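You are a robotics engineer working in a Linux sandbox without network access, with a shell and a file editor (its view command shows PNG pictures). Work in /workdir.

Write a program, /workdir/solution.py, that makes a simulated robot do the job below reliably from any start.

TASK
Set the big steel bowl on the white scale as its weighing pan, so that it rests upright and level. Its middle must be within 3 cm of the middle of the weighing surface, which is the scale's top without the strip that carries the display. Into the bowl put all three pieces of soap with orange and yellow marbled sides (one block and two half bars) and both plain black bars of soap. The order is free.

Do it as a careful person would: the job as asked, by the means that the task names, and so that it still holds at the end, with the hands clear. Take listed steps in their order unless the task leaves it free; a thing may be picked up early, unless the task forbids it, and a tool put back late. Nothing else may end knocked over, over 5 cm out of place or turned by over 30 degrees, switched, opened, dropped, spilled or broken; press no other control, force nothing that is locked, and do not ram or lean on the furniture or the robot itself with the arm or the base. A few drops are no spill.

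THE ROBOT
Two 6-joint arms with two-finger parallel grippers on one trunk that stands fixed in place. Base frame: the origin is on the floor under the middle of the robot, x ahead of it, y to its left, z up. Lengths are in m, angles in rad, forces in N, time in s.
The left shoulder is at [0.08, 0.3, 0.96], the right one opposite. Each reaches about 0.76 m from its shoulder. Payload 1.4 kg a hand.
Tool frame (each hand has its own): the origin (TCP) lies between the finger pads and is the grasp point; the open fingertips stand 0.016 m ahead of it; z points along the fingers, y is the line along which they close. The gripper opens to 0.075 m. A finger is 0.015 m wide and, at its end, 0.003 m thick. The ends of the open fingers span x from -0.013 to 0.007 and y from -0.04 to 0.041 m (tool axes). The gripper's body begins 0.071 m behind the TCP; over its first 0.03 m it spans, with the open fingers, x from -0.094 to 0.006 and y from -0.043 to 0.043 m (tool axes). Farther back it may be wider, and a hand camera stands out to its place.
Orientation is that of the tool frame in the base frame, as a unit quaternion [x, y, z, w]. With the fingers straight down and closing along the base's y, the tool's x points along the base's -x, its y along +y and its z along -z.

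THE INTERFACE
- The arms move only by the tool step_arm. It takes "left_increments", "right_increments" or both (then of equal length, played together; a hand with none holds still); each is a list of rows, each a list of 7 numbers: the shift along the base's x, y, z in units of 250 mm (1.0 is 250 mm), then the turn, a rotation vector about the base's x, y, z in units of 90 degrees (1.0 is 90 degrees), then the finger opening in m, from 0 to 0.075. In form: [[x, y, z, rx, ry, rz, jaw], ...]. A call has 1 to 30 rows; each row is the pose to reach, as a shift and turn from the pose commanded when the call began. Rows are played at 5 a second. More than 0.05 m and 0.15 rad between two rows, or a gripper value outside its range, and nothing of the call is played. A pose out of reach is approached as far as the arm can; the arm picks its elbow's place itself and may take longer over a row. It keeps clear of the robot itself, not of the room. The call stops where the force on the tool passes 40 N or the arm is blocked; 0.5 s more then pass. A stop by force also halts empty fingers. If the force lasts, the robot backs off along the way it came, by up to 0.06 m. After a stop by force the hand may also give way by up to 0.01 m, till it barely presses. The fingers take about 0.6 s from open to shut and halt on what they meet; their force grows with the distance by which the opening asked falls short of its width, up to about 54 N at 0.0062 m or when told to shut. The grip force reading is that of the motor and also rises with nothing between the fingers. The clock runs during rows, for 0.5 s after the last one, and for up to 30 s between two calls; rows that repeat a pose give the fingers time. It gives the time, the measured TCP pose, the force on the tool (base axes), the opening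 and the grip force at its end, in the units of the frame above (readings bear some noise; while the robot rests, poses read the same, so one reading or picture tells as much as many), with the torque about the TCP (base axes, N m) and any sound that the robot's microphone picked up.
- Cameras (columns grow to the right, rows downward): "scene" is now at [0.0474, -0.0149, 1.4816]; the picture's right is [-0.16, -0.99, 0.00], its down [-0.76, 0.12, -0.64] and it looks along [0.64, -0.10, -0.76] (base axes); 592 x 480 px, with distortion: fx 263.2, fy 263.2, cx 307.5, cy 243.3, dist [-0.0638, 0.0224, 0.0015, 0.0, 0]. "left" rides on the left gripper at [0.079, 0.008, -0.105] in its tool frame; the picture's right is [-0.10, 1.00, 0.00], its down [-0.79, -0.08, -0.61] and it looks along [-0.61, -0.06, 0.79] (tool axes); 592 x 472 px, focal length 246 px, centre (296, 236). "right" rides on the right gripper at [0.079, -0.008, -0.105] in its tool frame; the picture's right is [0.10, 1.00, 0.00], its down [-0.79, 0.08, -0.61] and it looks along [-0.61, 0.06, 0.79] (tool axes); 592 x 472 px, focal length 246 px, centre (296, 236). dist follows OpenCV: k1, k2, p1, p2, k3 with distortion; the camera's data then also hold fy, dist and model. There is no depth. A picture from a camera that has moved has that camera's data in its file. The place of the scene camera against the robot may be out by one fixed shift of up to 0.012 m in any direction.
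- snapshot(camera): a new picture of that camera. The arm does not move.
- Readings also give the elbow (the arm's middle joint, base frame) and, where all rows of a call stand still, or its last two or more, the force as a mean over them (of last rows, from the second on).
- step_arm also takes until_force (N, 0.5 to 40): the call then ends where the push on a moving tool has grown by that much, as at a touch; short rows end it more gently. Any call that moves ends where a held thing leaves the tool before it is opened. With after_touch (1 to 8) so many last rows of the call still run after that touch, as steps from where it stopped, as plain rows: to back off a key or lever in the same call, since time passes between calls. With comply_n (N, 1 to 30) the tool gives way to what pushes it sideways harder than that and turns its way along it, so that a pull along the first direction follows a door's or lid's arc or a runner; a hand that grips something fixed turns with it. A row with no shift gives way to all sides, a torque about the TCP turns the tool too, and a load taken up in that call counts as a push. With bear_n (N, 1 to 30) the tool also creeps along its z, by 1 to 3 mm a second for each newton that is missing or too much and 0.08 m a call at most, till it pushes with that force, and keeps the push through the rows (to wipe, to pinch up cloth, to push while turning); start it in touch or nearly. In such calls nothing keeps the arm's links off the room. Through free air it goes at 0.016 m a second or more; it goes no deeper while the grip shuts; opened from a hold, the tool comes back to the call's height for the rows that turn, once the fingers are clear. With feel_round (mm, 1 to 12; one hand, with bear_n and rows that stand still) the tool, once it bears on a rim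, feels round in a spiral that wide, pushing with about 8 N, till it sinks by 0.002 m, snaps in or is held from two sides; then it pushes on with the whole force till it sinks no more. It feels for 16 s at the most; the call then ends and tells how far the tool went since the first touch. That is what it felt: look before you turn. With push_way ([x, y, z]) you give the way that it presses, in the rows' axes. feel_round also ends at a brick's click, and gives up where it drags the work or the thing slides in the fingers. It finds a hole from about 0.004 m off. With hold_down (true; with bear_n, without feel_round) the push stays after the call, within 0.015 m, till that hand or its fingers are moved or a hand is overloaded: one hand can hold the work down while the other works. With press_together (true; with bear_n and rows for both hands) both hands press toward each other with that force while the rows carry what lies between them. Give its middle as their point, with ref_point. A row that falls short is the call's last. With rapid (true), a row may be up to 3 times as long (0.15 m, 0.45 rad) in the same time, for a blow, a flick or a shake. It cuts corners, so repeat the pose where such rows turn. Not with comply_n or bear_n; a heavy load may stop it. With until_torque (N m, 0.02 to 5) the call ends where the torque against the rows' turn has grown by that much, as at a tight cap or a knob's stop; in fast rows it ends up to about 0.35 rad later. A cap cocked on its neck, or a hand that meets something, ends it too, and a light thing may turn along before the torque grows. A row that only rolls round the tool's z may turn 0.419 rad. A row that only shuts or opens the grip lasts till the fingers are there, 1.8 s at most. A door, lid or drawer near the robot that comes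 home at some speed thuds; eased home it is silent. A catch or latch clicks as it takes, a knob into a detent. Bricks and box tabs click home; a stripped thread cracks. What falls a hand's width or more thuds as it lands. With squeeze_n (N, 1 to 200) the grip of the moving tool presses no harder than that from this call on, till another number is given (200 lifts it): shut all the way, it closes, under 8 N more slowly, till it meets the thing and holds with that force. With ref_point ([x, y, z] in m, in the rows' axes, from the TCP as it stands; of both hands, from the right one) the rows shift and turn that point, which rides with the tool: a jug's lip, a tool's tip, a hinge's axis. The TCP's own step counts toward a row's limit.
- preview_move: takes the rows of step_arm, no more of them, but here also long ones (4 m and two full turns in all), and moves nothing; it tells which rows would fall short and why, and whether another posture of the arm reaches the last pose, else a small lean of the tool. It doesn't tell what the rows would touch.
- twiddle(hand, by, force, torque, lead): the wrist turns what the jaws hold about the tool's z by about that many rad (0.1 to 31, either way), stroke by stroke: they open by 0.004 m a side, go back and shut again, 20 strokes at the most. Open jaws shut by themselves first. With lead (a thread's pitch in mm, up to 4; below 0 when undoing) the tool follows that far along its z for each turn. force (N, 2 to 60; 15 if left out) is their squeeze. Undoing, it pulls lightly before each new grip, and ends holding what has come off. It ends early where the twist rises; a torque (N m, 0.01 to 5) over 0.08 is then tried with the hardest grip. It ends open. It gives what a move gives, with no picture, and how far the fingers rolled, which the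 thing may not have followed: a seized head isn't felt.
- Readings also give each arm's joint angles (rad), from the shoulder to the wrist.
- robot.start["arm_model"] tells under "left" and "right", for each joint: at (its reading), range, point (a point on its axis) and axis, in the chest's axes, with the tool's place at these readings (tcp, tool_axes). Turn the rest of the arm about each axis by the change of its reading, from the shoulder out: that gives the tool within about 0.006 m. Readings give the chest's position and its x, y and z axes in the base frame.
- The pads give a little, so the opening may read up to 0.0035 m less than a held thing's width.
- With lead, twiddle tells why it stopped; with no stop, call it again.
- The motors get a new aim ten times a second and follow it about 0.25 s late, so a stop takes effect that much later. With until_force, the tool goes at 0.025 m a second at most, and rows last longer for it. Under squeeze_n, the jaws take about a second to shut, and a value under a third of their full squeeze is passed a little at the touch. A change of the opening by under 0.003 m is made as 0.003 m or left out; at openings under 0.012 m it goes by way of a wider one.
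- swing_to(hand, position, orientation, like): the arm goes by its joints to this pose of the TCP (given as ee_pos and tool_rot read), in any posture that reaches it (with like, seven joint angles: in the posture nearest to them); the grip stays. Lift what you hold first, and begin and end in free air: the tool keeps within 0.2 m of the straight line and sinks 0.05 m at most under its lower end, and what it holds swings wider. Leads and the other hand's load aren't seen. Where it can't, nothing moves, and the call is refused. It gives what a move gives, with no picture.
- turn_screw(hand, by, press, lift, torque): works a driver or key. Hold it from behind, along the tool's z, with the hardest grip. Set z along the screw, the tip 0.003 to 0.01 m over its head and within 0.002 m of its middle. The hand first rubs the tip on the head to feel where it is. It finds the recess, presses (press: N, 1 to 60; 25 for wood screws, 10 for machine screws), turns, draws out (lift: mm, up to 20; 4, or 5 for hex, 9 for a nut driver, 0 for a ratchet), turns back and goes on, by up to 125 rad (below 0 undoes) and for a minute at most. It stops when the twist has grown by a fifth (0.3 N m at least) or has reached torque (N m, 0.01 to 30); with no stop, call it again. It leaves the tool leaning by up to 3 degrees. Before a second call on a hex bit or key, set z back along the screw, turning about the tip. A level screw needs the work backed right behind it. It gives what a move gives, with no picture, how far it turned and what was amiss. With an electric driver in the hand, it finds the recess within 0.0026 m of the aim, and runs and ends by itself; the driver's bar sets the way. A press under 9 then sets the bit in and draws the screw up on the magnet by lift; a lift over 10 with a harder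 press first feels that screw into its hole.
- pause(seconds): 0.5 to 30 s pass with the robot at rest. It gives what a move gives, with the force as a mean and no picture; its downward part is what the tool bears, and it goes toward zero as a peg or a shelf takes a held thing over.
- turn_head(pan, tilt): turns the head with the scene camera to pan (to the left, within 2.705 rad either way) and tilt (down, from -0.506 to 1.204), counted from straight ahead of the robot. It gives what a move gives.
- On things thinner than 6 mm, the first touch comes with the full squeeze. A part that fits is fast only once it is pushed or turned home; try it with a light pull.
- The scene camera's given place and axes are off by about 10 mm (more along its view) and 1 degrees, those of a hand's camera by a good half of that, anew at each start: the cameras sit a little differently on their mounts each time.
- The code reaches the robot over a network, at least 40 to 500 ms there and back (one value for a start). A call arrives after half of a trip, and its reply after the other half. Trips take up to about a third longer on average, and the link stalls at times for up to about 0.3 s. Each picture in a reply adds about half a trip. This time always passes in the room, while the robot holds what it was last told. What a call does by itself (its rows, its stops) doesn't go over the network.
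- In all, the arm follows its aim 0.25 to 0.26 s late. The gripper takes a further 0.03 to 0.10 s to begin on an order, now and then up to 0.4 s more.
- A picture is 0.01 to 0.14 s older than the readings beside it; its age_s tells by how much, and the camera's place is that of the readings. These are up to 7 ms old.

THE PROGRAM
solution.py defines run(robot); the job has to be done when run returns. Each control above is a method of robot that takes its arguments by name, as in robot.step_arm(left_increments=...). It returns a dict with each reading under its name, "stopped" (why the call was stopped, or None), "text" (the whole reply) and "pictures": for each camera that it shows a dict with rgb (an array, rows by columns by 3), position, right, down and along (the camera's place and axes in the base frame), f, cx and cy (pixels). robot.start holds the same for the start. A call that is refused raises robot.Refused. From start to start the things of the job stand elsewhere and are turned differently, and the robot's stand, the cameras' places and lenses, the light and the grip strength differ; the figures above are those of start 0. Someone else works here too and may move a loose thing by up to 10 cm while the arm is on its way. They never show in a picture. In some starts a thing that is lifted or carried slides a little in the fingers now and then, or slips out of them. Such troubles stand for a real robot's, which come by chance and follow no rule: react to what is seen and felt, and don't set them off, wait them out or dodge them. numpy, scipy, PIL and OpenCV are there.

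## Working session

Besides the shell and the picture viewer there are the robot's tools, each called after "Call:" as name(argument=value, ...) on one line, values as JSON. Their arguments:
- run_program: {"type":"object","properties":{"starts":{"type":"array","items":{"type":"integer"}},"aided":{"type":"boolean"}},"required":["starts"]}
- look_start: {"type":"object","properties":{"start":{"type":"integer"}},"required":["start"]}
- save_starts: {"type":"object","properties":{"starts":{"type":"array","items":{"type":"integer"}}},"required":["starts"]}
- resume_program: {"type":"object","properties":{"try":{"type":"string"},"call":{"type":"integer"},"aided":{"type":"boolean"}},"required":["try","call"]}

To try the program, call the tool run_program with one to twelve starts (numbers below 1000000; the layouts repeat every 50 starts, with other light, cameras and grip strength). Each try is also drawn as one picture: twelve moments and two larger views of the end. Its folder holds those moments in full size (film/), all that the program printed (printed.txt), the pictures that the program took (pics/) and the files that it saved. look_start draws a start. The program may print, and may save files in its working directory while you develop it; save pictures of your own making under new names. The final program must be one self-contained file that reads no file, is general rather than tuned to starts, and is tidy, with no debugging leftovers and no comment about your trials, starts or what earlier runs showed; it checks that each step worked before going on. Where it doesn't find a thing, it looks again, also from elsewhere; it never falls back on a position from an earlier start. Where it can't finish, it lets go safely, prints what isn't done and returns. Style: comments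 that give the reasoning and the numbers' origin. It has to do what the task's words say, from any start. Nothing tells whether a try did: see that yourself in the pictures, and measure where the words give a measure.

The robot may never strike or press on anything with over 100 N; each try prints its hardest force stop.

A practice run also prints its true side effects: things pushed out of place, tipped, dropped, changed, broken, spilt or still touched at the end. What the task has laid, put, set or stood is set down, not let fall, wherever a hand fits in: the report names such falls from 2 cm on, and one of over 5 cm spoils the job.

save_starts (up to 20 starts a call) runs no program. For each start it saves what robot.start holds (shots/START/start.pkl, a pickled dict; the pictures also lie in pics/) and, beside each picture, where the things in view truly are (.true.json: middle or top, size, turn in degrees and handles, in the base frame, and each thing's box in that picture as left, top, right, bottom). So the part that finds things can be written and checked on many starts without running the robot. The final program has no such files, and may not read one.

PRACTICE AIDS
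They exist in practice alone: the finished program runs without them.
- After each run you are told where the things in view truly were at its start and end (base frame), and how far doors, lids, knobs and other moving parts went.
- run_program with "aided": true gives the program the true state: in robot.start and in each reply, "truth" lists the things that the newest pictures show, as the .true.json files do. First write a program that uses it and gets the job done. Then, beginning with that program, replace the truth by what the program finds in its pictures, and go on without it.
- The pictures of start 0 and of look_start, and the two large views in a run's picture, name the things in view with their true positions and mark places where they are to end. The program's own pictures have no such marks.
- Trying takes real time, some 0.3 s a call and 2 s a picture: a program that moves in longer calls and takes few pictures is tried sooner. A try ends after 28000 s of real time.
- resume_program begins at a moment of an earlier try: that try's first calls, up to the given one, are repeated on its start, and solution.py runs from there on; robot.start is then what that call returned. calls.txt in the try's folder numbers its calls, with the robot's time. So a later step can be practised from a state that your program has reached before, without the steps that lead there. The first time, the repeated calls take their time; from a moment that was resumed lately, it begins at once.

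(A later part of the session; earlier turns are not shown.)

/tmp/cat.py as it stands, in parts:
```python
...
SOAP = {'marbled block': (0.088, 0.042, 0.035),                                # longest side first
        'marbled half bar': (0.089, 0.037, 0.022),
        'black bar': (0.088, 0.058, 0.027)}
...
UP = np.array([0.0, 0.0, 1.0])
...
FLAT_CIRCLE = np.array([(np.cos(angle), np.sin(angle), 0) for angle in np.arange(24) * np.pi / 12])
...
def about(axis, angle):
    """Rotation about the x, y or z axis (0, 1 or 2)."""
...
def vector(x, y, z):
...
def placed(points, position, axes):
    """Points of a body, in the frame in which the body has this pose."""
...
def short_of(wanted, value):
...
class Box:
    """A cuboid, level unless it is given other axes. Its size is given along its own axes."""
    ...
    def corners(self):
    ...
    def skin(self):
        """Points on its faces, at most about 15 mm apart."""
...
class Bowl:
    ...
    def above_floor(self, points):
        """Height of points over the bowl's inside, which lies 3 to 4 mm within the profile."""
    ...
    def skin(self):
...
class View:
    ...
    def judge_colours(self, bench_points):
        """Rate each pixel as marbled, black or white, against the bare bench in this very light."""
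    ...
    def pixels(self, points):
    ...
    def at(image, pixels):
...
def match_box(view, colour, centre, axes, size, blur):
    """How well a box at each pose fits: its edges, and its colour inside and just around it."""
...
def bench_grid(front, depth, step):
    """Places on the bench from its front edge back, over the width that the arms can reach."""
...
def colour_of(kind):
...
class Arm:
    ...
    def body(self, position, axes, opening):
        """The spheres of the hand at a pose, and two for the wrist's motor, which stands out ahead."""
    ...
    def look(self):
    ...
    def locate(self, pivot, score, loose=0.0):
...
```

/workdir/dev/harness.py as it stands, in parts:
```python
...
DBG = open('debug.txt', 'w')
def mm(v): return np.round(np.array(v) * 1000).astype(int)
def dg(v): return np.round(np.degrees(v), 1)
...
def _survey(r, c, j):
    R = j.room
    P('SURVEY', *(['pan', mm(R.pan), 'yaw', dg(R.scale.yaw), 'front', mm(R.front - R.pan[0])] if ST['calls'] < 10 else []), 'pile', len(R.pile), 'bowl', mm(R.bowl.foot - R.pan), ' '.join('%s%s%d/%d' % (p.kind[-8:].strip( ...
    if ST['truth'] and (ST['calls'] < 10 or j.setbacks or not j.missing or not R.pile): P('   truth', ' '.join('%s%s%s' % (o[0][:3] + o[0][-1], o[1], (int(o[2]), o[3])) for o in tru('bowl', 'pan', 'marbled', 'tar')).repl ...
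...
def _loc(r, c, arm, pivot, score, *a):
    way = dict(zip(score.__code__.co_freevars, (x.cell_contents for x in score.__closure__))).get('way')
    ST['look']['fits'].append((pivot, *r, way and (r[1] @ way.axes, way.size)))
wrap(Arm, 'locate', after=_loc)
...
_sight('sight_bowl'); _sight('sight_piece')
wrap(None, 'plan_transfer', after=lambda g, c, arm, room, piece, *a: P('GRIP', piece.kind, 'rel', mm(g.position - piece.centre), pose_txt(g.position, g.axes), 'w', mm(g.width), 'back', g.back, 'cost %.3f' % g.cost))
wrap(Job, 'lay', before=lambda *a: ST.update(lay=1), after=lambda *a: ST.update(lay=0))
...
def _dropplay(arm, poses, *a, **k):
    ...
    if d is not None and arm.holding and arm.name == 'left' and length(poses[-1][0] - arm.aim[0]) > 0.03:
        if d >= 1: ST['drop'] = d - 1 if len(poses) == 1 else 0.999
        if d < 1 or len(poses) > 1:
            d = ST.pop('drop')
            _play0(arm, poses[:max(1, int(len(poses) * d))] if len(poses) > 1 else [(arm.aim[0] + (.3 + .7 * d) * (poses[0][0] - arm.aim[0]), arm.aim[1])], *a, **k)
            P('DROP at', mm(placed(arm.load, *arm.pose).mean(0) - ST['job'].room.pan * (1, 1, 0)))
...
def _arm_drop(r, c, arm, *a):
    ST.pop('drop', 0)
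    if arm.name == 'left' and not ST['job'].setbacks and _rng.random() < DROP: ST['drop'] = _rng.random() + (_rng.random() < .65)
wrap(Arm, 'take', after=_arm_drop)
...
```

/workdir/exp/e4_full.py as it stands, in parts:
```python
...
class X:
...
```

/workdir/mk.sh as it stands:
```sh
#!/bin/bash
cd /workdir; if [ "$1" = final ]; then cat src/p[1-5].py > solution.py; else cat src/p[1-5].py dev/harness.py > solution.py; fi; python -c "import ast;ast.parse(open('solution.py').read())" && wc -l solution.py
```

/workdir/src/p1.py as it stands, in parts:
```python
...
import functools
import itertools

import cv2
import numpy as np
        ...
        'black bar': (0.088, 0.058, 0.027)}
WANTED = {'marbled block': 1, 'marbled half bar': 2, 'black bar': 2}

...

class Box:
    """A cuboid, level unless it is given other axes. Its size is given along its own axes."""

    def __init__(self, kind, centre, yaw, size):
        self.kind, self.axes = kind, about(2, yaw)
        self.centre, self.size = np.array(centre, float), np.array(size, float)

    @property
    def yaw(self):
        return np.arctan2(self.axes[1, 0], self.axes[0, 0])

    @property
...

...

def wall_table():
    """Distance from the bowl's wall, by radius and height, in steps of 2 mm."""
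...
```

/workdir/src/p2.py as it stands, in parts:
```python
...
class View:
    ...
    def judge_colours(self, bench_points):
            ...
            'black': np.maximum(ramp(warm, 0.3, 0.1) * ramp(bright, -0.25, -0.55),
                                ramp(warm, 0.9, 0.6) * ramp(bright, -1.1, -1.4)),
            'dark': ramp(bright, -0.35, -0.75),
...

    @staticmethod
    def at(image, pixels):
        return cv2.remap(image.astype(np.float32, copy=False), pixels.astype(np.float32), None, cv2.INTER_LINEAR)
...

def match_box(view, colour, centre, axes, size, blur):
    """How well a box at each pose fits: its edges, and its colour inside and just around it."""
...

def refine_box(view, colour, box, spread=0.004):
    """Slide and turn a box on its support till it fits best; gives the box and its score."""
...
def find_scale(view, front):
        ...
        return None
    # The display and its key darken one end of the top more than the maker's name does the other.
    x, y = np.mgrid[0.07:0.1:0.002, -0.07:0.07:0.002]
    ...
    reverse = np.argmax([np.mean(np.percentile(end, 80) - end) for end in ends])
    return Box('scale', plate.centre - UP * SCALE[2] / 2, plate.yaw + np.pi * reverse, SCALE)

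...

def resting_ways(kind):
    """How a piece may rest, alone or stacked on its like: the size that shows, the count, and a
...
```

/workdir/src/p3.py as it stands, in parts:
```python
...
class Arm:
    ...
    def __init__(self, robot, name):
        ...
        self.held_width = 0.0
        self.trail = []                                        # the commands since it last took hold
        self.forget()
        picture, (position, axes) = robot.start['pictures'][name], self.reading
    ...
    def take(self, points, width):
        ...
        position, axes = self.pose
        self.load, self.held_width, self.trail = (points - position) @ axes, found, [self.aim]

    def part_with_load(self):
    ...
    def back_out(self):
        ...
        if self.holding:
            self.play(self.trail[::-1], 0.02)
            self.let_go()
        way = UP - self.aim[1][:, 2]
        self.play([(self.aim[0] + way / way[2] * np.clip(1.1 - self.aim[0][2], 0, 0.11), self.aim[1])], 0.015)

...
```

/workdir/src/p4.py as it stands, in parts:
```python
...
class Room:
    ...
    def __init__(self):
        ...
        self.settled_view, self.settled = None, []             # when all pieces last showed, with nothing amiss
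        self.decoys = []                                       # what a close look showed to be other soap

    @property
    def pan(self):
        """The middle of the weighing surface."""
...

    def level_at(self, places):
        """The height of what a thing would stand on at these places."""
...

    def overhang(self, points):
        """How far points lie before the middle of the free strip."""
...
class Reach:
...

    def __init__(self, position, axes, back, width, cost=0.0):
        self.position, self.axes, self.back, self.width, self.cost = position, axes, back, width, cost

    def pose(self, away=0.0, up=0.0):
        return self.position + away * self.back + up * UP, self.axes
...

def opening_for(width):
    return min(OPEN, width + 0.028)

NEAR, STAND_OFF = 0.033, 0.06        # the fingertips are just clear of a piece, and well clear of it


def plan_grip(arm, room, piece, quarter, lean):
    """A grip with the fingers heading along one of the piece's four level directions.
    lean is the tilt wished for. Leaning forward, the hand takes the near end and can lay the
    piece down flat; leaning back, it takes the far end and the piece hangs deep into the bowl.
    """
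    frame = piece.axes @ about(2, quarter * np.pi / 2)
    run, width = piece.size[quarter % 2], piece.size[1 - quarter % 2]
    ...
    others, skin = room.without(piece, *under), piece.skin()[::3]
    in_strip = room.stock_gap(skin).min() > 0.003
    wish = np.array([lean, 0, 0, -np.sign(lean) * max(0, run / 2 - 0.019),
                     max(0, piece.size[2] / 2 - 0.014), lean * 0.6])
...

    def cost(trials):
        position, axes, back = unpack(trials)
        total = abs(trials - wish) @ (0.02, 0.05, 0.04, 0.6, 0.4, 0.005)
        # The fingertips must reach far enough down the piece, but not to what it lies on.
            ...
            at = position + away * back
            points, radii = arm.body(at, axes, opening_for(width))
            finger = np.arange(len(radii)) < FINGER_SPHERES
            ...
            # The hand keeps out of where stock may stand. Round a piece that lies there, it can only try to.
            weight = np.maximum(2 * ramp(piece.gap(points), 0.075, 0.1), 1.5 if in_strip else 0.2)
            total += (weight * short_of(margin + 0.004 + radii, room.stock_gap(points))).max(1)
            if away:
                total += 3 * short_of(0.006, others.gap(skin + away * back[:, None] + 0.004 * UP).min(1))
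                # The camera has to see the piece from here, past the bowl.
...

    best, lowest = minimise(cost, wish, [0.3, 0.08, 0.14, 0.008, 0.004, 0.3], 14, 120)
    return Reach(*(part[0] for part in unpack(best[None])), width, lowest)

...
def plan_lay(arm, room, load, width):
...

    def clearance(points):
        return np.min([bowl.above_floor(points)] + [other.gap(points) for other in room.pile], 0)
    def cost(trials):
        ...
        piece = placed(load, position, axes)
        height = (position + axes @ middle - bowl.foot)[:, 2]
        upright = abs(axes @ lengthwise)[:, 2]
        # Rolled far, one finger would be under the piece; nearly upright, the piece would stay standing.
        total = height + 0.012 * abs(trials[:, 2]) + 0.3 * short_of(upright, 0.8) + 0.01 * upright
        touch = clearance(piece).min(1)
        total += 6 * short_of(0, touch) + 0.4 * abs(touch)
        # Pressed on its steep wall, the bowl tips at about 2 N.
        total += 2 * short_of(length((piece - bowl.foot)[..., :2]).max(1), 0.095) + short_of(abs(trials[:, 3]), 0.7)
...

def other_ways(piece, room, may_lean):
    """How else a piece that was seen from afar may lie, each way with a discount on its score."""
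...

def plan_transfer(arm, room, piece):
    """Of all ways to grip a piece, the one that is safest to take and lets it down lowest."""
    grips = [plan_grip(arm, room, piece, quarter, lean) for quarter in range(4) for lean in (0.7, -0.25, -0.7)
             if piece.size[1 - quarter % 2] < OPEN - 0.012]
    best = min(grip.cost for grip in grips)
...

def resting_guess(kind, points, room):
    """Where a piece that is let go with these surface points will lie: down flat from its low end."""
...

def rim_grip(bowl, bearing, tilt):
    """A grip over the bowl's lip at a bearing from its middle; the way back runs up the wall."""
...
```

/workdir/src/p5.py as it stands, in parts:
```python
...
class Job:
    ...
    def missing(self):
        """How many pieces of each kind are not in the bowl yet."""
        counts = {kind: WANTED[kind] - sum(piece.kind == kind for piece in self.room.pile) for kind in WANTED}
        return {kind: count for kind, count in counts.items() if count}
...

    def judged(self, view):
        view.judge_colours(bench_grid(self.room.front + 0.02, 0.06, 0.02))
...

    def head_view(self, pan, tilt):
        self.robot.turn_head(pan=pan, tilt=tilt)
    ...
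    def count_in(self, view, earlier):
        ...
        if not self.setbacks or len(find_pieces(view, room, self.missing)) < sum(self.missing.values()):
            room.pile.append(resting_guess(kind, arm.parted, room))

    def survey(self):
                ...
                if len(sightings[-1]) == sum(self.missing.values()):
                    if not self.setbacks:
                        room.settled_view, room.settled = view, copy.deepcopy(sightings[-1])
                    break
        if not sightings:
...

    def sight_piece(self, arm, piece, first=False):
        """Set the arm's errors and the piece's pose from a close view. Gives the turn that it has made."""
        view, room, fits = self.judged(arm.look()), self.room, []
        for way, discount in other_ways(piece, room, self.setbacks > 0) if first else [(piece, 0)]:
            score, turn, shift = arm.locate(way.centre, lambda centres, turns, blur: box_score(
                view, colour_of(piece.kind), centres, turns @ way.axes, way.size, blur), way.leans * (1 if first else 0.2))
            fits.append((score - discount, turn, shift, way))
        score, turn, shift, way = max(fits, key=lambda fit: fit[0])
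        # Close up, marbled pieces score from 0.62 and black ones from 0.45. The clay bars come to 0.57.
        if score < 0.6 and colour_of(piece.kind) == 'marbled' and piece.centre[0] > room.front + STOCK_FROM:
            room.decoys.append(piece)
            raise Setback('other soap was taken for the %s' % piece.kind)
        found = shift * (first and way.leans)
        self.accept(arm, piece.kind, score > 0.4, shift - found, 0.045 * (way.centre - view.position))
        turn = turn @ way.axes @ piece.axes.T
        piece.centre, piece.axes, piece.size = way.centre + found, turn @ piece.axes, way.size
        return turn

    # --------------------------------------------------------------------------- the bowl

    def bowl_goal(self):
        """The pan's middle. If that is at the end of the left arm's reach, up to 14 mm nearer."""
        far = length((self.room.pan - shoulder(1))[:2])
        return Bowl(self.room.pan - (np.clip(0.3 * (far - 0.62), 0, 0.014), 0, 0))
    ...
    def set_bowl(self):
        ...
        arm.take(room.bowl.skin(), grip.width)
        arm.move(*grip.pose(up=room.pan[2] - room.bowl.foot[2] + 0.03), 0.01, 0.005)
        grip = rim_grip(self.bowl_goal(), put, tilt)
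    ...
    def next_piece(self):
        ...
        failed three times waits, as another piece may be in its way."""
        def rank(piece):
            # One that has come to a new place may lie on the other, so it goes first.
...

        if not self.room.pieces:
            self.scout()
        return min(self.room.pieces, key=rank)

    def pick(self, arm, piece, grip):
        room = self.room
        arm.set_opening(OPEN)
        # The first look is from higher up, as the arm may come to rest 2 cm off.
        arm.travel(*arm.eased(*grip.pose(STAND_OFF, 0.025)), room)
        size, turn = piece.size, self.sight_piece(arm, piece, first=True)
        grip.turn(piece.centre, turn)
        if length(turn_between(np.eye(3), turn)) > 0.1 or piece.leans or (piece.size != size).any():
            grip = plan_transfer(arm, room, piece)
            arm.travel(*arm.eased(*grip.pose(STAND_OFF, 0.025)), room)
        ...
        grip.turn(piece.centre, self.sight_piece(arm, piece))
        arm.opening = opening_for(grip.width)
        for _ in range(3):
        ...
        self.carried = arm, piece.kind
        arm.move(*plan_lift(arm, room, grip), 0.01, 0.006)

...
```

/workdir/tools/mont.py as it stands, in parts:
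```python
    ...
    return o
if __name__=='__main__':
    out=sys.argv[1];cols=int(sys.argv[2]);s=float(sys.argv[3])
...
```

```bash
cd /workdir && cat > /tmp/e3.py <<'E'
exec(open('/tmp/ed.py').read())
sub('src/p4.py','''    def overhang(self, points):''','''    def pile_gap(self, points):
        """Distance from what a piece would come to lie on in the bowl."""
        return np.min([self.bowl.above_floor(points)] + [piece.gap(points) for piece in self.pile], 0)

    def overhang(self, points):''')
between('src/p4.py','    def clearance(points):','    def cost(trials):\n        position, axes, back = unpack(trials)\n        piece =','')
sub('src/p4.py',"""        height = (position + axes @ middle - bowl.foot)[:, 2]
""","""        x, y, z = (position + axes @ middle).T
""")
sub('src/p4.py',"total = height + 0.012 * abs","total = z - bowl.foot[2] + 0.012 * abs")
sub('src/p4.py',"""        touch = clearance(piece).min(1)
        total += 6 * short_of(0, touch) + 0.4 * abs(touch)
""","""        touch = room.pile_gap(piece).min(1)
        total += 6 * short_of(0, touch) + 0.4 * abs(touch)
        if width < 0.025:                                      # on edge atop the pile, it would tip the next one off
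            for other in room.pile:
                total += 1.5 * short_of(0.012, other.gap(vector(x, y, other.centre[2])))
""")
between('src/p4.py','def resting_guess(','def rim_grip','''def resting_guess(kind, points, width, room):
    """Where a piece will lie that is let go with these surface points from a grip of this width:
    it comes down flat, then sinks and slides for as long as a slope of 1 in 4 takes it lower."""
    lengthwise = np.linalg.svd(points - points.mean(0), full_matrices=False)[2][0]
    across, tall = sorted(SOAP[kind][1:], key=lambda side: abs(side - width))
    piece = Box(kind, points.mean(0) + 0.02 * UP, np.arctan2(lengthwise[1], lengthwise[0]), (SOAP[kind][0], across, tall))
    steps = 0.002 * np.vstack([-UP, FLAT_CIRCLE - UP / 4])
    while True:
        gaps = room.pile_gap(piece.skin() + steps[:, None]).min(1)
        if gaps.max() < 0:
            return piece
        piece.centre += steps[0 if gaps[0] >= 0 else gaps.argmax()]


''')
sub('src/p5.py',"resting_guess(kind, arm.parted, room)","resting_guess(kind, arm.parted, arm.held_width, room)")
# put back with feedback
sub('src/p3.py',"""        self.trail = []                                        # the commands since it last took hold
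""","""        self.origin, self.trail = [], []                       # joints where it lifted the load, and commands since
""")
sub('src/p3.py',"""        self.load, self.held_width, self.trail = (points - position) @ axes, found, [self.aim]
""","""        self.load, self.held_width = (points - position) @ axes, found
        self.origin, self.trail = [self.joints], []

    def lift(self, position, axes):
        self.move(position, axes, 0.01, 0.006)
        self.origin, self.trail = self.origin + [self.joints], []
""")
sub('src/p3.py',"""            self.play(self.trail[::-1], 0.02)
""","""            self.play(self.trail[::-1], 0.02)
            for joints in self.origin[::-1]:
                self.move(*self.pose_at(joints), 0.01, 0.003)
""")
sub('src/p5.py',"arm.move(*plan_lift(arm, room, grip), 0.01, 0.006)","arm.lift(*plan_lift(arm, room, grip))")
sub('src/p5.py',"arm.move(*grip.pose(up=room.pan[2] - room.bowl.foot[2] + 0.03), 0.01, 0.005)","arm.lift(*grip.pose(up=room.pan[2] - room.bowl.foot[2] + 0.03))")
E
python /tmp/e3.py && cat > /tmp/a5.py <<'E'
exec(open('/workdir/tools/lib.py').read())
def f(v):return '%4d%4d%4d'%tuple(np.round(1000*np.array(v)))
for d in sorted(glob.glob('/workdir/runs/020_*'))[::2]+['/workdir/runs/020_start24']:
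    L=log(d);n=int(d.split('start')[1]);print(n,end=' ')
    rel=[e for e in L if e['what']=='peek' and e['label']=='release' and len(e['load'])<300]
    S=[e for e in L if e['what']=='survey' and 'label' not in e and e['room'].pile]
    r=S[0]['room'];kinds=[p.kind for p in S[-1]['room'].pile];r.pile=[];r.pieces=[]
    arm=Arm(Fake(0),'left');be=np.arctan2(*(r.bowl.foot-shoulder(1))[1::-1]);R=about(2,be)
    for e,k in zip(rel,kinds):
        l=plan_lay(arm,r,e['load'],e['width']);P=placed(e['load'],*l.pose());g=resting_guess(k,P,e['width'],r);r.pile.append(g)
        print('|',f((P.mean(0)-r.bowl.foot)@R),'>',f((g.centre-r.bowl.foot)@R),'%3d'%((np.degrees(g.yaw-be)+90)%180-90),end=' ')
    print()
E
python /tmp/a5.py
cat > /tmp/a6.py <<'E'
exec(open('/workdir/tools/lib.py').read())
out=[]
for d in sorted(glob.glob('/workdir/runs/020_*'))+sorted(glob.glob('/workdir/runs/019_*')):
    for e in log(d):
        if e['what']=='sight_piece' and e['fits']:
            F=max(e['fits'],key=lambda f:f[1]);c=F[0]+F[3];R,sz=F[4];r=e['room'];v=view_of(e);k=colour_of(e['piece'].kind);row=[k=='black',d.count('019')]
            g=bench_grid(r.front+.01,.085,.008);dist=e['piece'].gap(g)
            near=g[(dist>.008)&(dist<.045)]
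            for pts in (bench_grid(r.front+.02,.06,.02),near):
                v.judge_colours(pts);m=np.ravel(match_box(v,k,c[None],R[None],sz,0));row+=list(m[1:])
            out.append(row)
out=np.array(out);np.save('/tmp/a6.npy',out)
for b in(0,1):
  for s in(0,1):
    o=out[(out[:,0]==b)&(out[:,1]==s)];print('black' if b else 'marb',s,len(o),'global',np.percentile(o[:,2]-o[:,3],[0,5,25,50]),'local',np.percentile(o[:,4]-o[:,5],[0,5,25,50]))
E
python /tmp/a6.py
```

```text
12 |  -22  -4  44 >    0  -2  23  15 |  -23  34  55 >  -23  34  59  -1 |  -12 -39  57 >   -7 -36  59  21 |   -2 -10  91 >   -1  -7  92  -2 |  -25 -23 119 >  -25 -23 119   2 
14 |  -27   7  37 >    0   0  23  -9 |  -27 -29  52 >   -4 -32  32  -8 |  -22  38  52 >    0  38  35   0 |  -19  -8  64 >  -18  -5  64   4 |  -26  -7  91 >  -26  -7  91 -36 
18 |  -19  -4  46 >    0  -2  26   4 |  -21  29  59 >    5  33  32  -6 |  -11 -40  56 >   11 -36  34  16 |  -18  -8  67 >  -14  -6  66  -1 |    4  32  93 >    9  36  93 -19 
21 |  -17   0  45 >    0   0  26  -2 |  -11 -29  65 >   -7 -25  65  14 |   -9  31  63 >   -6  34  66 -12 |  -11 -14  97 >  -11 -14  97 -18 |   13  51 107 >   16  54  98 -16 
23 |  -22   0  44 >    0   0  23   3 |  -15 -36  54 >  -13 -35  59  11 |  -14  32  61 >  -12  34  59  -4 |  -21  20  91 >  -17  24  91  -3 |   -1 -49  91 >   -1 -49  91 -11 
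24 |  -15  18  55 >    0   1  23  -1 |   28  45  57 >   30  46  59 -49 |  -13 -32  70 >  -11 -31  59   7 |  -26   9  85 >  -26  11  54  11 |  -21  21  86 >  -19  24  91 -14 
marb 0 96 global [0.136 0.298 0.557 0.724] local [0.283 0.472 0.608 0.745]
marb 1 95 global [0.175 0.359 0.527 0.63 ] local [0.012 0.397 0.573 0.674]
black 0 63 global [-0.016 -0.005  0.095  0.261] local [-0.048  0.     0.119  0.401]
black 1 47 global [-0.095  0.009  0.262  0.498] local [-0.101 -0.045  0.053  0.305]
```

```bash
cd /workdir && cat > /tmp/a7.py <<'E'
exec(open('/workdir/tools/lib.py').read())
A=[];B=[]
for d in sorted(glob.glob('/workdir/runs/020_*')):
    E=[e for e in log(d) if e['what']=='sight_piece' and e['piece'].kind=='black bar']
    e=E[[0,-1,1,-3][len(A)%4]];F=max(e['fits'],key=lambda f:f[1]);c=F[0]+F[3];R,sz=F[4];r=e['room'];v=view_of(e)
    g=bench_grid(r.front+.01,.085,.008);dist=e['piece'].gap(g);v.judge_colours(g[(dist>.008)&(dist<.045)])
    im=bgr(v,1,.8);A.append(crop(im,v,c,1,75));m=cv2.cvtColor((255*v.colours['black']).astype(np.uint8),cv2.COLOR_GRAY2BGR);drawpose(m,v,c,R,sz,(0,200,0));B.append(crop(m,v,c,1,75))
    P=v.pixels(placed(np.array([[0,0,.5],[.5,0,0],[-.5,0,0]])*sz,c,R))[None];col=np.dstack([v.at(v.rgb[...,k],P) for k in range(3)])[0]
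    b=np.median(np.dstack([v.at(v.rgb[...,k],v.pixels(g[(dist>.008)&(dist<.045)])[None]) for k in range(3)])[0],0)
    print(d[-2:],'%.2f'%F[1],np.round(np.ravel(match_box(v,'black',c[None],R[None],sz,0)),2),(255*col).astype(int).tolist(),(255*b).astype(int))
cv2.imwrite('view/a.png',np.vstack([np.hstack(A),np.hstack(B)]))
E
python /tmp/a7.py
```

```text
12 0.70 [0.5  0.56 0.  ] [[14, 13, 5], [20, 14, 0], [17, 16, 6]] [21 17  7]
13 0.70 [0.57 0.49 0.21] [[33, 30, 17], [32, 26, 2], [32, 29, 16]] [171 147  89]
14 0.61 [0.45 0.27 0.  ] [[28, 25, 15], [32, 24, 1], [29, 27, 17]] [113  90  41]
16 0.92 [0.52 0.69 0.12] [[16, 10, 5], [22, 15, 0], [18, 14, 9]] [137 112  67]
18 0.64 [0.47 0.62 0.11] [[17, 18, 13], [26, 19, 2], [22, 22, 15]] [75 59 33]
19 0.58 [0.52 0.27 0.14] [[37, 32, 26], [32, 19, 2], [34, 29, 23]] [146 118  74]
21 0.62 [0.52 0.27 0.01] [[40, 37, 24], [32, 22, 2], [40, 35, 23]] [125 104  55]
22 0.77 [0.53 0.64 0.04] [[33, 25, 14], [45, 31, 1], [29, 22, 12]] [153 122  69]
23 0.61 [0.49 0.52 0.  ] [[26, 23, 17], [33, 22, 0], [22, 18, 8]] [98 82 48]
24 0.56 [0.56 0.04 0.01] [[29, 23, 5], [30, 19, 1], [30, 23, 6]] [167 131  67]
```

View /workdir/view/a.png

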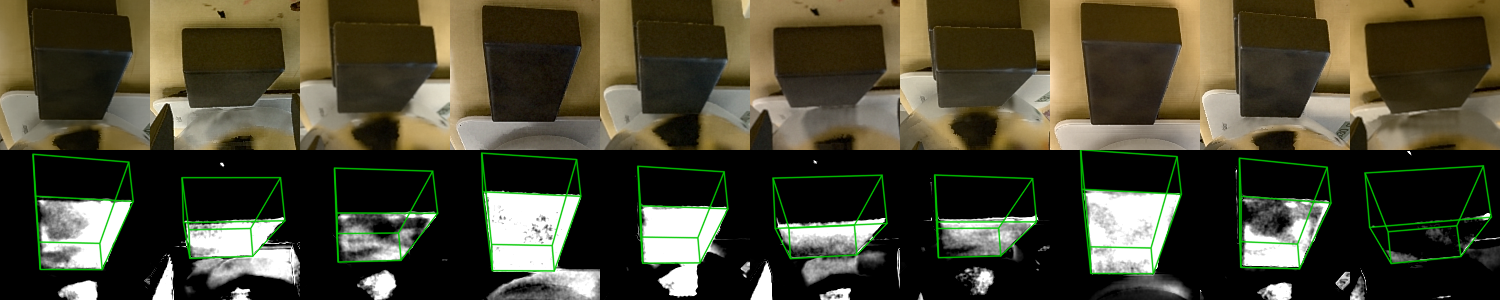

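```bash
cd /workdir && cat > /tmp/e4.py <<'E'
exec(open('/tmp/ed.py').read())
sub('src/p4.py',"1.5 * short_of(0.012, other.gap(vector","1.5 * short_of(0.02, other.gap(vector")
sub('src/p4.py',"""    while True:
        gaps = room.pile_gap(piece.skin() + steps[:, None]).min(1)
""","""    # Only what lies under its middle part keeps it from tipping off.
    skin = (piece.skin() - piece.centre) * (0.55, 0.55, 1)
    while True:
        gaps = np.minimum(room.pile_gap(skin + piece.centre + steps[:, None]).min(1),
                          room.bowl.above_floor(piece.corners() + steps[:, None]).min(1) + 0.003)
""")
sub('src/p2.py',"""                                ramp(warm, 0.9, 0.6) * ramp(bright, -1.1, -1.4)),""","""                                ramp(red - green, 0.45, 0.33) * ramp(bright, -0.95, -1.25)),""")
E
python /tmp/e4.py; python /tmp/a5.py; cat > /tmp/a6.py <<'E'
exec(open('/workdir/tools/lib.py').read())
out=[]
for d in sorted(glob.glob('/workdir/runs/020_*'))+sorted(glob.glob('/workdir/runs/019_*')):
    for e in log(d):
        if e['what']=='sight_piece' and e['fits']:
            F=max(e['fits'],key=lambda f:f[1]);c=F[0]+F[3];R,sz=F[4];r=e['room'];v=view_of(e);k=colour_of(e['piece'].kind);row=[k=='black',d.count('019')]
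            g=bench_grid(r.front+.01,.085,.008);cov=np.any([v.outline(p.corners(),8) for p in r.pieces+[r.scale]],0)
            g=g[v.at(cov,v.pixels(g)[None])[0]<.5];dist=e['piece'].gap(g)
            for pts in (bench_grid(r.front+.02,.06,.02),g[dist<.06],g[dist<.12]):
                v.judge_colours(pts) if len(pts) else 0;m=np.ravel(match_box(v,k,c[None],R[None],sz,0));row+=[m[1]-m[2]]
            out.append(row)
out=np.array(out)
for b in(0,1):
  for s in(0,1):
    o=out[(out[:,0]==b)&(out[:,1]==s)];print('black' if b else 'marb',s,len(o),*[np.percentile(o[:,k],[0,5,25,50]).round(2) for k in(2,3,4)])
E
python /tmp/a6.py
```

```text
12 |  -22  -4  44 >   -2   0  21  15 |  -21  37  57 >    1  37  31  -2 |  -10 -45  52 >    7 -27  27  17 |  -22  -7  61 >  -20  -6  59 -10 |   -2 -33  86 >   -2 -33  86   3 
14 |  -27   7  37 >    0  -2  21  -9 |  -11  42  51 >   14  30  29 -24 |  -24 -39  51 >    2 -35  29   2 |  -22  -3  61 >  -18  -1  52  14 |  -17 -13  79 >  -17 -13  79 -18 
18 |  -19  -4  46 >    0  -2  25   4 |  -18  35  57 >    4  29  27 -10 |  -11 -41  54 >   11 -30  28  17 |  -20  -9  63 >  -19  -8  61  -1 |   -9  10  88 >   -9  10  88 -10 
21 |  -17   0  45 >    0  -2  24  -2 |   -9 -42  65 >   11 -34  30  16 |    0  36  59 >   19  33  31 -30 |  -21   3  66 >  -18   6  59 -16 |  -20 -12  86 >  -20 -12  86 -12 
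23 |  -22   0  44 >   -2   0  21   3 |   -6  41  57 >   12  37  33 -20 |   -9 -42  55 >   11 -34  30  20 |  -21  -5  63 >  -17  -2  52  -8 |  -15 -22  79 >  -15 -22  79 -22 
24 |  -15  18  55 >    0   1  21  -1 |  -12 -41  69 >    6 -33  29  10 |   -3  42  67 >   15  36  33 -23 |  -18  -5  65 >  -16  -1  52  -6 |  -20   7  79 >  -20   7  79  -5 
marb 0 96 [0.14 0.3  0.56 0.72] [0.3  0.45 0.61 0.72] [0.19 0.34 0.58 0.71]
marb 1 95 [0.17 0.36 0.53 0.63] [-0.    0.39  0.53  0.64] [0.01 0.32 0.49 0.63]
black 0 63 [-0.05  0.26  0.45  0.6 ] [0.27 0.42 0.52 0.66] [0.28 0.42 0.51 0.66]
black 1 47 [0.09 0.18 0.39 0.6 ] [0.09 0.23 0.38 0.52] [0.06 0.21 0.36 0.53]
```

```bash
cd /workdir && cat > /tmp/e5.py <<'E'
exec(open('/tmp/ed.py').read())
between('src/p1.py','class Box:','    @property\n    def leans','''class Box:
    """A cuboid. Its size is given along its own axes."""

    def __init__(self, kind, centre, axes, size):
        self.kind, self.axes = kind, axes
        self.centre, self.size = np.array(centre, float), np.array(size, float)

    def moved(self, shift, yaw=0.0):
        return Box(self.kind, self.centre + shift, about(2, yaw) @ self.axes, self.size)

''')
sub('src/p1.py','''def wall_table():''','''def standing(kind, size, tipped=(0, 0, 0)):
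    """A box over the origin with its lowest corner at height zero."""
    box = Box(kind, np.zeros(3), rotation(tipped), size)
    return box.moved(-box.bottom * UP)


def wall_table():''')
between('src/p2.py','def match_box(','    eye = ','''def match_box(view, box, centre, axes, blur):
    """How well a box fits at each of these poses: its edges, and its colour inside and just around it."""
    colour, size = colour_of(box), box.size
''')
sub('src/p2.py','def match_box(','''def colour_of(box):
    return box.kind.split()[0]


def match_box(''')
between('src/p2.py','def refine_box(','    # The display and its key','''def refine_box(view, box, spread=0.004, blur=0):
    """Slide and turn a box on its support till it fits best; gives the box and its score."""
    def cost(trials):
        return -box_score(view, box, box.centre + vector(*trials.T[:2], 0), about(2, trials[:, 2]) @ box.axes, blur)
    best, lowest = minimise(cost, np.zeros(3), [spread, spread, 0.008 / box.size[:2].max()], 8, 100)
    return box.moved(vector(*best[:2], 0), best[2]), -lowest


def search_box(view, box, places, tries, blur=0):
    """The best fits of a standing box on one of these places, turned in any way."""
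    patch = cv2.blur(np.maximum(view.colours[colour_of(box)], 1 - view.seen), (7, 7))
    places = places[view.at(patch, view.pixels(places[:, None] + box.centre))[:, 0] > 0.3]
    if not len(places):
        return []
    yaws = np.arange(24 if box.leans else 12) * np.pi / 12
    trials = np.c_[np.repeat(places, len(yaws), 0), np.tile(yaws, len(places))]
    scores = in_batches(lambda some: box_score(view, box, some[:, :3] + box.centre, about(2, some[:, 3]) @ box.axes,
                                               2 * blur or 1), trials)
    found = []
    while len(found) < tries and scores.max() > 0:
        best = trials[scores.argmax()]
        found.append(refine_box(view, box.moved(best[:3], best[3]), blur=blur))
        scores[length(trials[:, :3] - best[:3]) < 0.03] = 0
    return found


PLATE = standing('white plate', [*SCALE[:2], 0.002])           # of the scale only its top shows


def refine_scale(view, scale):
    plate, score = refine_box(view, Box(PLATE.kind, scale.centre + UP * SCALE[2] / 2, scale.axes, PLATE.size))
    return Box('scale', plate.centre - UP * SCALE[2] / 2, plate.axes, SCALE), score


def find_scale(view, front):
    """The scale, with its x axis towards the display; None if it isn't in sight."""
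    found = search_box(view, PLATE, bench_grid(front + 0.07, 0.2, 0.008) + UP * (SCALE[2] - 0.001), 8)
    plate, score = max(found, key=lambda fit: fit[1], default=(None, 0))
    if score < 0.6:
        return None
''')
sub('src/p2.py',"plate.yaw + np.pi * reverse, SCALE)","plate.axes @ about(2, np.pi * reverse), SCALE)")
between('src/p2.py','def resting_ways(',None,'''def resting_ways(kind, may_lean):
    """How a piece may rest, alone or stacked on its like: the box that shows, the count, and a
    discount on its score for the ways that it would seldom come to."""
    long, wide, thin = SOAP[kind]
    flat, on_edge, upright = (long, wide, thin), (long, thin, wide), (wide, thin, long)
    level = {'marbled block': [(upright, 1, 0), (flat, 1, 0.03), (on_edge, 1, 0.05)],
             'marbled half bar': [(on_edge, 2, 0), (on_edge, 1, 0), (flat, 1, 0.02), (upright, 1, 0.15)],
             'black bar': [(flat, 2, 0), (flat, 1, 0), (on_edge, 1, 0.05), (upright, 1, 0.1)]}[kind]
    ways = [(standing(kind, np.multiply(size, (1, 1, count))), count, discount) for size, count, discount in level]
    if may_lean:                                               # on a neighbour, with an end or a long side
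        tips = [(0, 0.38, 0), (0, 0.78, 0), (0, 1.18, 0), (0.5, 0, 0)]
        ways += [(standing(kind, size, tipped), 1, 0.08) for size in (flat, on_edge) for tipped in tips]
    return ways


def credit(view, box, room):
    """What speaks for or against a fit besides its score, from where all the pieces last were seen.

    Clay and charcoal bars in the stock come near the wanted soap in colour and score up to 0.67.
    But a piece that lies there either did so before, or it has brought its colour with it.
    """
    def share(some):
        return match_box(some, box, box.centre[None], box.axes[None], 0)[1][0]

    in_stock, earlier = box.centre[0] - room.front - STOCK_FROM, room.settled_view
    if share(view) < 0.3 or weighted(view.seen.ravel(), view.outline(box.corners(), 0).ravel()) < 0.4:
        return -1
    if room.bowl.outside(box.corners()).min() < -0.008 or any(decoy.gap(box.centre) < 0.01 for decoy in room.decoys):
        return -1
    if any(piece.kind == box.kind and piece.gap(box.centre) < 0.005 for piece in room.settled):
        return 0.05
    if earlier is None:
        return -1.5 * np.clip(in_stock, 0, 0.1)
    if in_stock > 0 and share(earlier) > 0.6 * share(view):
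        return -1
    return 0.12 * (1 - share(earlier) / share(view)) - 0.12 * (in_stock > 0)


def explain(view, room, missing, may_lean):
    """The set of boxes that best explains the picture, with no more of a kind than are missing."""
    places = bench_grid(room.front + 0.005, 0.26, 0.006)
    places[:, 2] = room.level_at(places)
    in_strip = places[:, 0] < room.front + STOCK_FROM
    fits = []
    for kind, part in itertools.product(missing, (in_strip, ~in_strip)):
        for way, count, discount in resting_ways(kind, may_lean):
            if count <= missing[kind]:
                for box, score in search_box(view, way, places[part], 2 if way.leans else 4):
                    worth = (score + credit(view, box, room) - discount - 0.55) * count      # true fits: 0.6 to 0.95
                    if worth > 0:
                        fits.append((worth, count, box, view.outline(box.corners(), 0)))
    fits = sorted(fits, key=lambda fit: -fit[0])[:40]
    clash = [[(a[3] & b[3]).sum() > 0.35 * min(a[3].sum(), b[3].sum()) or a[2].gap(b[2].centre) < 0.005
              for a in fits] for b in fits]

    def best_set(chosen, left):
        options = [(sum(fits[i][0] for i in chosen), chosen)]
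        for i in range(chosen[-1] + 1 if chosen else 0, len(fits)):
            _, count, box, _ = fits[i]
            if count <= left[box.kind] and not any(clash[i][j] for j in chosen):
                options.append(best_set(chosen + [i], left - Counter({box.kind: count})))
        return max(options)

    return [Box(box.kind, box.centre + UP * box.size[2] * ((level + 0.5) / count - 0.5), box.axes, box.size / (1, 1, count))
            for _, count, box, _ in (fits[i] for i in best_set([], missing)[1]) for level in range(count)]


def find_pieces(view, room, missing):
    """The missing pieces that show. Those not found at once may lean, or be half hidden by the others."""
    found, rest = explain(view, room, missing, False), copy.copy(view)
    rest.seen = view.seen.copy()
    for piece in found:
        rest.hide(piece.corners(), 1)
    more = explain(rest, room, missing - Counter(piece.kind for piece in found), True)
    return found + [piece for piece in more if all(other.gap(piece.centre) > 0.005 for other in found)]


def other_ways(view, piece, room, fallen):
    """How a piece that was seen from afar may truly lie, each way with a discount on its score."""
    ways = [(piece, 0.08 * piece.leans)]
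    if fallen:
        x, y = np.mgrid[-0.03:0.031:0.006, -0.03:0.031:0.006].reshape(2, -1)
        places = piece.centre + vector(x, y, 0)
        places[:, 2] = room.level_at(places)
        others = room.without(piece).pieces
        for other in others:                                   # it may also lie on top of one
            over = vector(*places.T[:2], other.centre[2])
            places = np.vstack([places, over[other.gap(over) < 0] + UP * (other.top - other.centre[2])])
        fits = [(score - discount, box, discount) for way, count, discount in resting_ways(piece.kind, True)
                if count == 1 for box, score in search_box(view, way, places, 2, blur=2)
                if all(other.gap(box.centre) > 0.004 for other in others)]
        ways += [fit[1:] for fit in sorted(fits, key=lambda fit: -fit[0])[:5]]
    elif piece.bottom < room.level_at(piece.centre) + 0.005:
        # The two short sides are easily mixed up, most of all on an upright piece.
        upright = piece.size[2] == piece.size.max()
        size = piece.size[[1, 0, 2] if upright else [0, 2, 1]]
        ways.append((Box(piece.kind, piece.centre + UP * (size[2] - piece.size[2]) / 2, piece.axes, size), 0 if upright else 0.06))
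    return ways

''')
between('src/p4.py','def other_ways(','def plan_transfer(','')
sub('src/p4.py',"points.mean(0) + 0.02 * UP, np.arctan2(lengthwise[1], lengthwise[0]), (SOAP[kind][0], across, tall))","points.mean(0) + 0.02 * UP, about(2, np.arctan2(*lengthwise[1::-1])), (SOAP[kind][0], across, tall))")
sub('src/p1.py',"import itertools\n","import itertools\nfrom collections import Counter\n")
sub('src/p1.py',"WANTED = {'marbled block': 1, 'marbled half bar': 2, 'black bar': 2}","WANTED = Counter({'marbled block': 1, 'marbled half bar': 2, 'black bar': 2})")
between('src/p5.py',"        counts = {kind: WANTED","\n    @staticmethod","        return WANTED - Counter(piece.kind for piece in self.room.pile)\n")
# grip planning
sub('src/p4.py','''    def level_at(self''','''    def strayed(self, piece):
        """How far a piece lies from where there was one when nothing was amiss."""
        return min((length((piece.centre - old.centre)[:2]) for old in self.settled if old.kind == piece.kind), default=0)

    def level_at(self''')
sub('src/p4.py','''        self.position, self.axes, self.back, self.width, self.cost = position, axes, back, width, cost
''','''        self.position, self.axes, self.back, self.width, self.cost = position, axes, back, width, cost
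        self.opening = opening
''')
sub('src/p4.py',"def __init__(self, position, axes, back, width, cost=0.0):","def __init__(self, position, axes, back, width, cost=0.0, opening=OPEN):")
between('src/p4.py','def opening_for(','NEAR, STAND_OFF','')
sub('src/p4.py',"def plan_grip(arm, room, piece, quarter, lean):","def plan_grip(arm, room, piece, quarter, lean, play):")
sub('src/p4.py',"""the piece hangs deep into the bowl.
""","""the piece hangs deep into the bowl.
    play is the room between each open finger and the piece.
""")
sub('src/p4.py',"""    in_strip = room.stock_gap(skin).min() > 0.003
""","""    opening, in_stock = min(OPEN, width + 2 * play), max(0, 0.003 - room.stock_gap(skin).min())
    # One that has strayed among the stock may lie right against it.
    behind = piece.corners()[:, 0].max() + 0.004 if in_stock and room.strayed(piece) > 0.012 else np.inf
""")
sub('src/p4.py',"arm.body(at, axes, opening_for(width))","arm.body(at, axes, opening)")
sub('src/p4.py',"1.5 if in_strip else 0.2)","0.2 if in_stock else 1.5)")
sub('src/p4.py',"""            if away:
                total += 3 * short_of(0.006, others.gap(skin""","""            total += 1.5 * short_of(radii, np.maximum(behind - points[..., 0], points[..., 2] - BENCH - STOCK_HEIGHT)).max(1)
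            if away:
                total += 3 * short_of(0.006, others.gap(skin""")
sub('src/p4.py',"""    best, lowest = minimise(cost, wish, [0.3, 0.08, 0.14, 0.008, 0.004, 0.3], 14, 120)
    return Reach(*(part[0] for part in unpack(best[None])), width, lowest)""","""    best, lowest = minimise(cost, wish, [0.3, 0.08, 0.14, 0.008, 0.004, 0.3], 14, 120)
    return Reach(*(part[0] for part in unpack(best[None])), width, lowest - play, opening)""")
sub('src/p4.py',"""    grips = [plan_grip(arm, room, piece, quarter, lean) for quarter in range(4) for lean in (0.7, -0.25, -0.7)
             if piece.size""","""    plays = (0.014, 0.007) if room.strayed(piece) > 0.012 else (0.014,)
    grips = [plan_grip(arm, room, piece, quarter, lean, play)
             for quarter, lean, play in itertools.product(range(4), (0.7, -0.25, -0.7), plays)
             if piece.size""")
sub('src/p5.py',"arm.opening = opening_for(grip.width)","arm.opening = grip.opening")
between('src/p5.py','    def judged(self','    def head_view','''    def judged(self, view, piece=None):
        """Judge colours against the bare strip; close up, against the part that shares a piece's light."""
        room = self.room
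        points = bench_grid(room.front + 0.02, 0.06, 0.008 if piece else 0.02)
        if piece:
            covered = np.any([view.outline(thing.corners(), 8) for thing in room.pieces + [room.scale]], 0)
            bare = view.at(view.seen * ~covered, view.pixels(points[None]))[0]
            points = points[np.argsort(piece.gap(points) - bare)[:80]]
        view.judge_colours(points)
        return view

''')
between('src/p5.py','    def sight_piece(','    # --------------------------------------------------------------------------- the bowl','''    def sight_piece(self, arm, piece, first=False):
        """Set the arm's errors and the piece's pose from a close view. Gives the turn that it has made."""
        view, room, fits = self.judged(arm.look(), piece), self.room, []
        fallen = first and self.fallen[piece.kind]
        for way, discount in other_ways(view, piece, room, fallen) if first else [(piece, 0)]:
            score, turn, shift = arm.locate(way.centre, lambda centres, turns, blur: box_score(
                view, way, centres, turns @ way.axes, blur), way.leans * (1 if first else 0.2))
            # A piece that leans has no known height, so its shift is its own and not the hand's.
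            found = Box(piece.kind, way.centre + shift * (first and way.leans), turn @ way.axes, way.size)
            # One view can't tell a small near face from a large far one; the head's view can.
            agreed = 0.5 * refine_box(self.views[HEAD_POSES[0]], found, 0.003)[1] if fallen else 0
            fits.append((score + agreed - discount, score, found, way.centre + shift - found.centre))
        _, score, found, shift = max(fits, key=lambda fit: fit[0])
        # Close up, marbled pieces score from 0.62 and black ones from 0.45. The clay bars come to 0.57.
        if score < 0.6 and colour_of(piece) == 'marbled' and piece.centre[0] > room.front + STOCK_FROM:
            room.decoys.append(piece)
            raise Setback('other soap was taken for the %s' % piece.kind)
        self.accept(arm, piece.kind, score > 0.4, shift, 0.045 * (found.centre - view.position))
        turn = found.axes @ piece.axes.T
        piece.centre, piece.axes, piece.size = found.centre, found.axes, found.size
        return turn

''')
between('src/p5.py','        def rank(piece):','    def pick(','''        if not self.room.pieces:
            self.scout()
        # Of two of a kind, one that has strayed may lie on the other, so it goes first.
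        return min(self.room.pieces, key=lambda piece: (
            self.attempts[piece.kind] // 3, list(WANTED).index(piece.kind), -self.room.strayed(piece), -piece.top))

''')
between('src/p5.py','        size, turn = piece.size','            grip = plan_transfer','''        seen, turn = copy.copy(piece), self.sight_piece(arm, piece, first=True)
        grip.turn(piece.centre, turn)
        if length(piece.corners() - seen.corners()).max() > 0.004:
''')
sub('src/p5.py',"fallen = first and self.fallen[piece.kind]","fallen = first and room.disturbed")
sub('src/p4.py',"""        self.decoys = [] ""","""        self.disturbed = False                                 # since then
        self.decoys = [] """)
sub('src/p5.py',"""                    if not self.setbacks:
                        room.settled_view, room.settled = view, copy.deepcopy(sightings[-1])
""","""                    if not self.setbacks and all(room.strayed(piece) < 0.012 for piece in sightings[-1]):
                        room.settled_view, room.settled = view, copy.deepcopy(sightings[-1])
""")
sub('src/p5.py',"fallen = first and room.disturbed","fallen = first and (self.setbacks > 0 or room.strayed(piece) > 0.012)")
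sub('src/p4.py',"""        self.disturbed = False                                 # since then
""","")
sub('dev/harness.py',"int(np.degrees(p.yaw) % 180), int(p.size[2] * 1000))","int(np.degrees(yaw(p)) % 180), int(p.size[2] * 1000)) + 'L' * int(p.leans)")
sub('dev/harness.py',"dg(R.scale.yaw)","dg(yaw(R.scale))")
sub('dev/harness.py',"def mm(v)","def yaw(p): return np.arctan2(p.axes[1, 0], p.axes[0, 0])\ndef mm(v)")
sub('dev/harness.py',"ST['look']['fits'].append((pivot, *r, way and (r[1] @ way.axes, way.size)))","ST['look']['fits'].append((pivot, *r, way and (r[1] @ way.axes, way.size)))")
sub('dev/harness.py',"'w', mm(g.width),","'w', mm(g.width), mm(g.opening), 'at', mm(piece.centre - room.pan * (1, 1, 0)), int(np.degrees(yaw(piece)) % 180), dg(np.arccos(min(1, piece.axes[2, 2]))),")
sub('dev/harness.py',"if d >= 1: ST['drop'] = d - 1 if len(poses) == 1 else 0.999","if d >= 1: ST['drop'] = (d - 1) * .4")
sub('dev/harness.py',"(.3 + .7 * d)","(.7 + .3 * d)")
sub('dev/harness.py',"_rng.random() + (_rng.random() < .65)","_rng.random() + (_rng.random() < .5)")
E
python /tmp/e5.py && ./mk.sh && cat > /tmp/a2.py <<'E'
exec(open('/workdir/tools/lib.py').read())
def yaw(p): return np.arctan2(p.axes[1, 0], p.axes[0, 0])
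def txt(p,o):return '%s%s%d/%d%s'%(p.kind[-8:].strip()[:4],np.round(1000*(p.centre-o*(1,1,0))).astype(int).tolist(),np.degrees(yaw(p))%180,p.size[2]*1000,'L%d'%np.degrees(np.arccos(p.axes[2,2])) if p.leans else '')
if __name__=='__main__':
 for a in sys.argv[1:]:
    d,calls=a.split(':');d='/workdir/runs/'+d;calls=eval(calls+',')
    L=[e for e in log(d) if e['what']=='survey' and 'label' not in e]
    def V(e):
        r=e['room'];v=view_of(e);v.judge_colours(bench_grid(r.front+.02,.06,.02));v.hide(r.bowl.skin(),2);return v
    ref=[e for e in L if e['call']==calls[0]][0]
    for e in L:
        if e['call'] not in calls[1:]:continue
        r=e['room'];v=V(e);miss=WANTED-Counter(p.kind for p in r.pile)
        r.settled_view,r.settled,r.decoys=V(ref),ref['room'].pieces,[];t=time.time();P=find_pieces(v,r,miss)
        pan=np.array(T(L[0]['truth'],'pan')[0]['top'])
        print(d[-9:],e['call'],'%.1fs'%(time.time()-t),len(P)-sum(miss.values()),' '.join(txt(p,r.pan) for p in P).replace(', ',','),'\n      true',*[np.round(1000*(o['centre']-pan*(1,1,0))).astype(int) for o in e['truth'] if ('marb' in o['name'] or 'tar ' in o['name']) and o['centre'][1]>pan[1]+.11])
E
tools/dbg.sh '019_start34' 'SURVEY' 60 | head -4;  python /tmp/a2.py 018_start34:156,180,214,339 019_start8:4,114,186
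```

```text
1668 solution.py
== 019_start34
[4] SURVEY pan [597 -130 878] yaw -0.3 front -113 pile 0 bow
[53] SURVEY pile 0 bowl [-14 4 0] lack[-22,143,874]88/27 lac
[85] SURVEY pile 0 bowl [-14 4 0] lack[-22,143,874]88/27 lac
8_start34 180 5.0s 0 lack[-23,141,874]90/27 lack[-23,141,900]90/27 half[-100,231,878]48/37 
      true [-102  230  879] [-22 147 900] [-26 141 873]
8_start34 214 5.2s 0 lack[-36,129,874]88/27 half[-110,232,878]49/37 lack[-30,209,874]112/27 
      true [-102  231  879] [-36 207 892] [-26 141 873]
8_start34 339 3.0s 0 lack[-34,224,874]108/27 lack[-24,130,874]91/27 
      true [-48 218 889] [-26 141 873]
19_start8 114 17.8s -1 lack[-28,144,874]94/27 lack[-28,144,900]94/27 half[-74,288,878]72/37 
      true [-33 255 871] [-69 290 879] [-22 147 900] [-26 141 873]
19_start8 186 4.8s 0 lack[-22,144,874]94/27 lack[-22,144,900]94/27 half[-29,260,878]90/37 
      true [-24 260 871] [-22 147 900] [-26 141 873]
```

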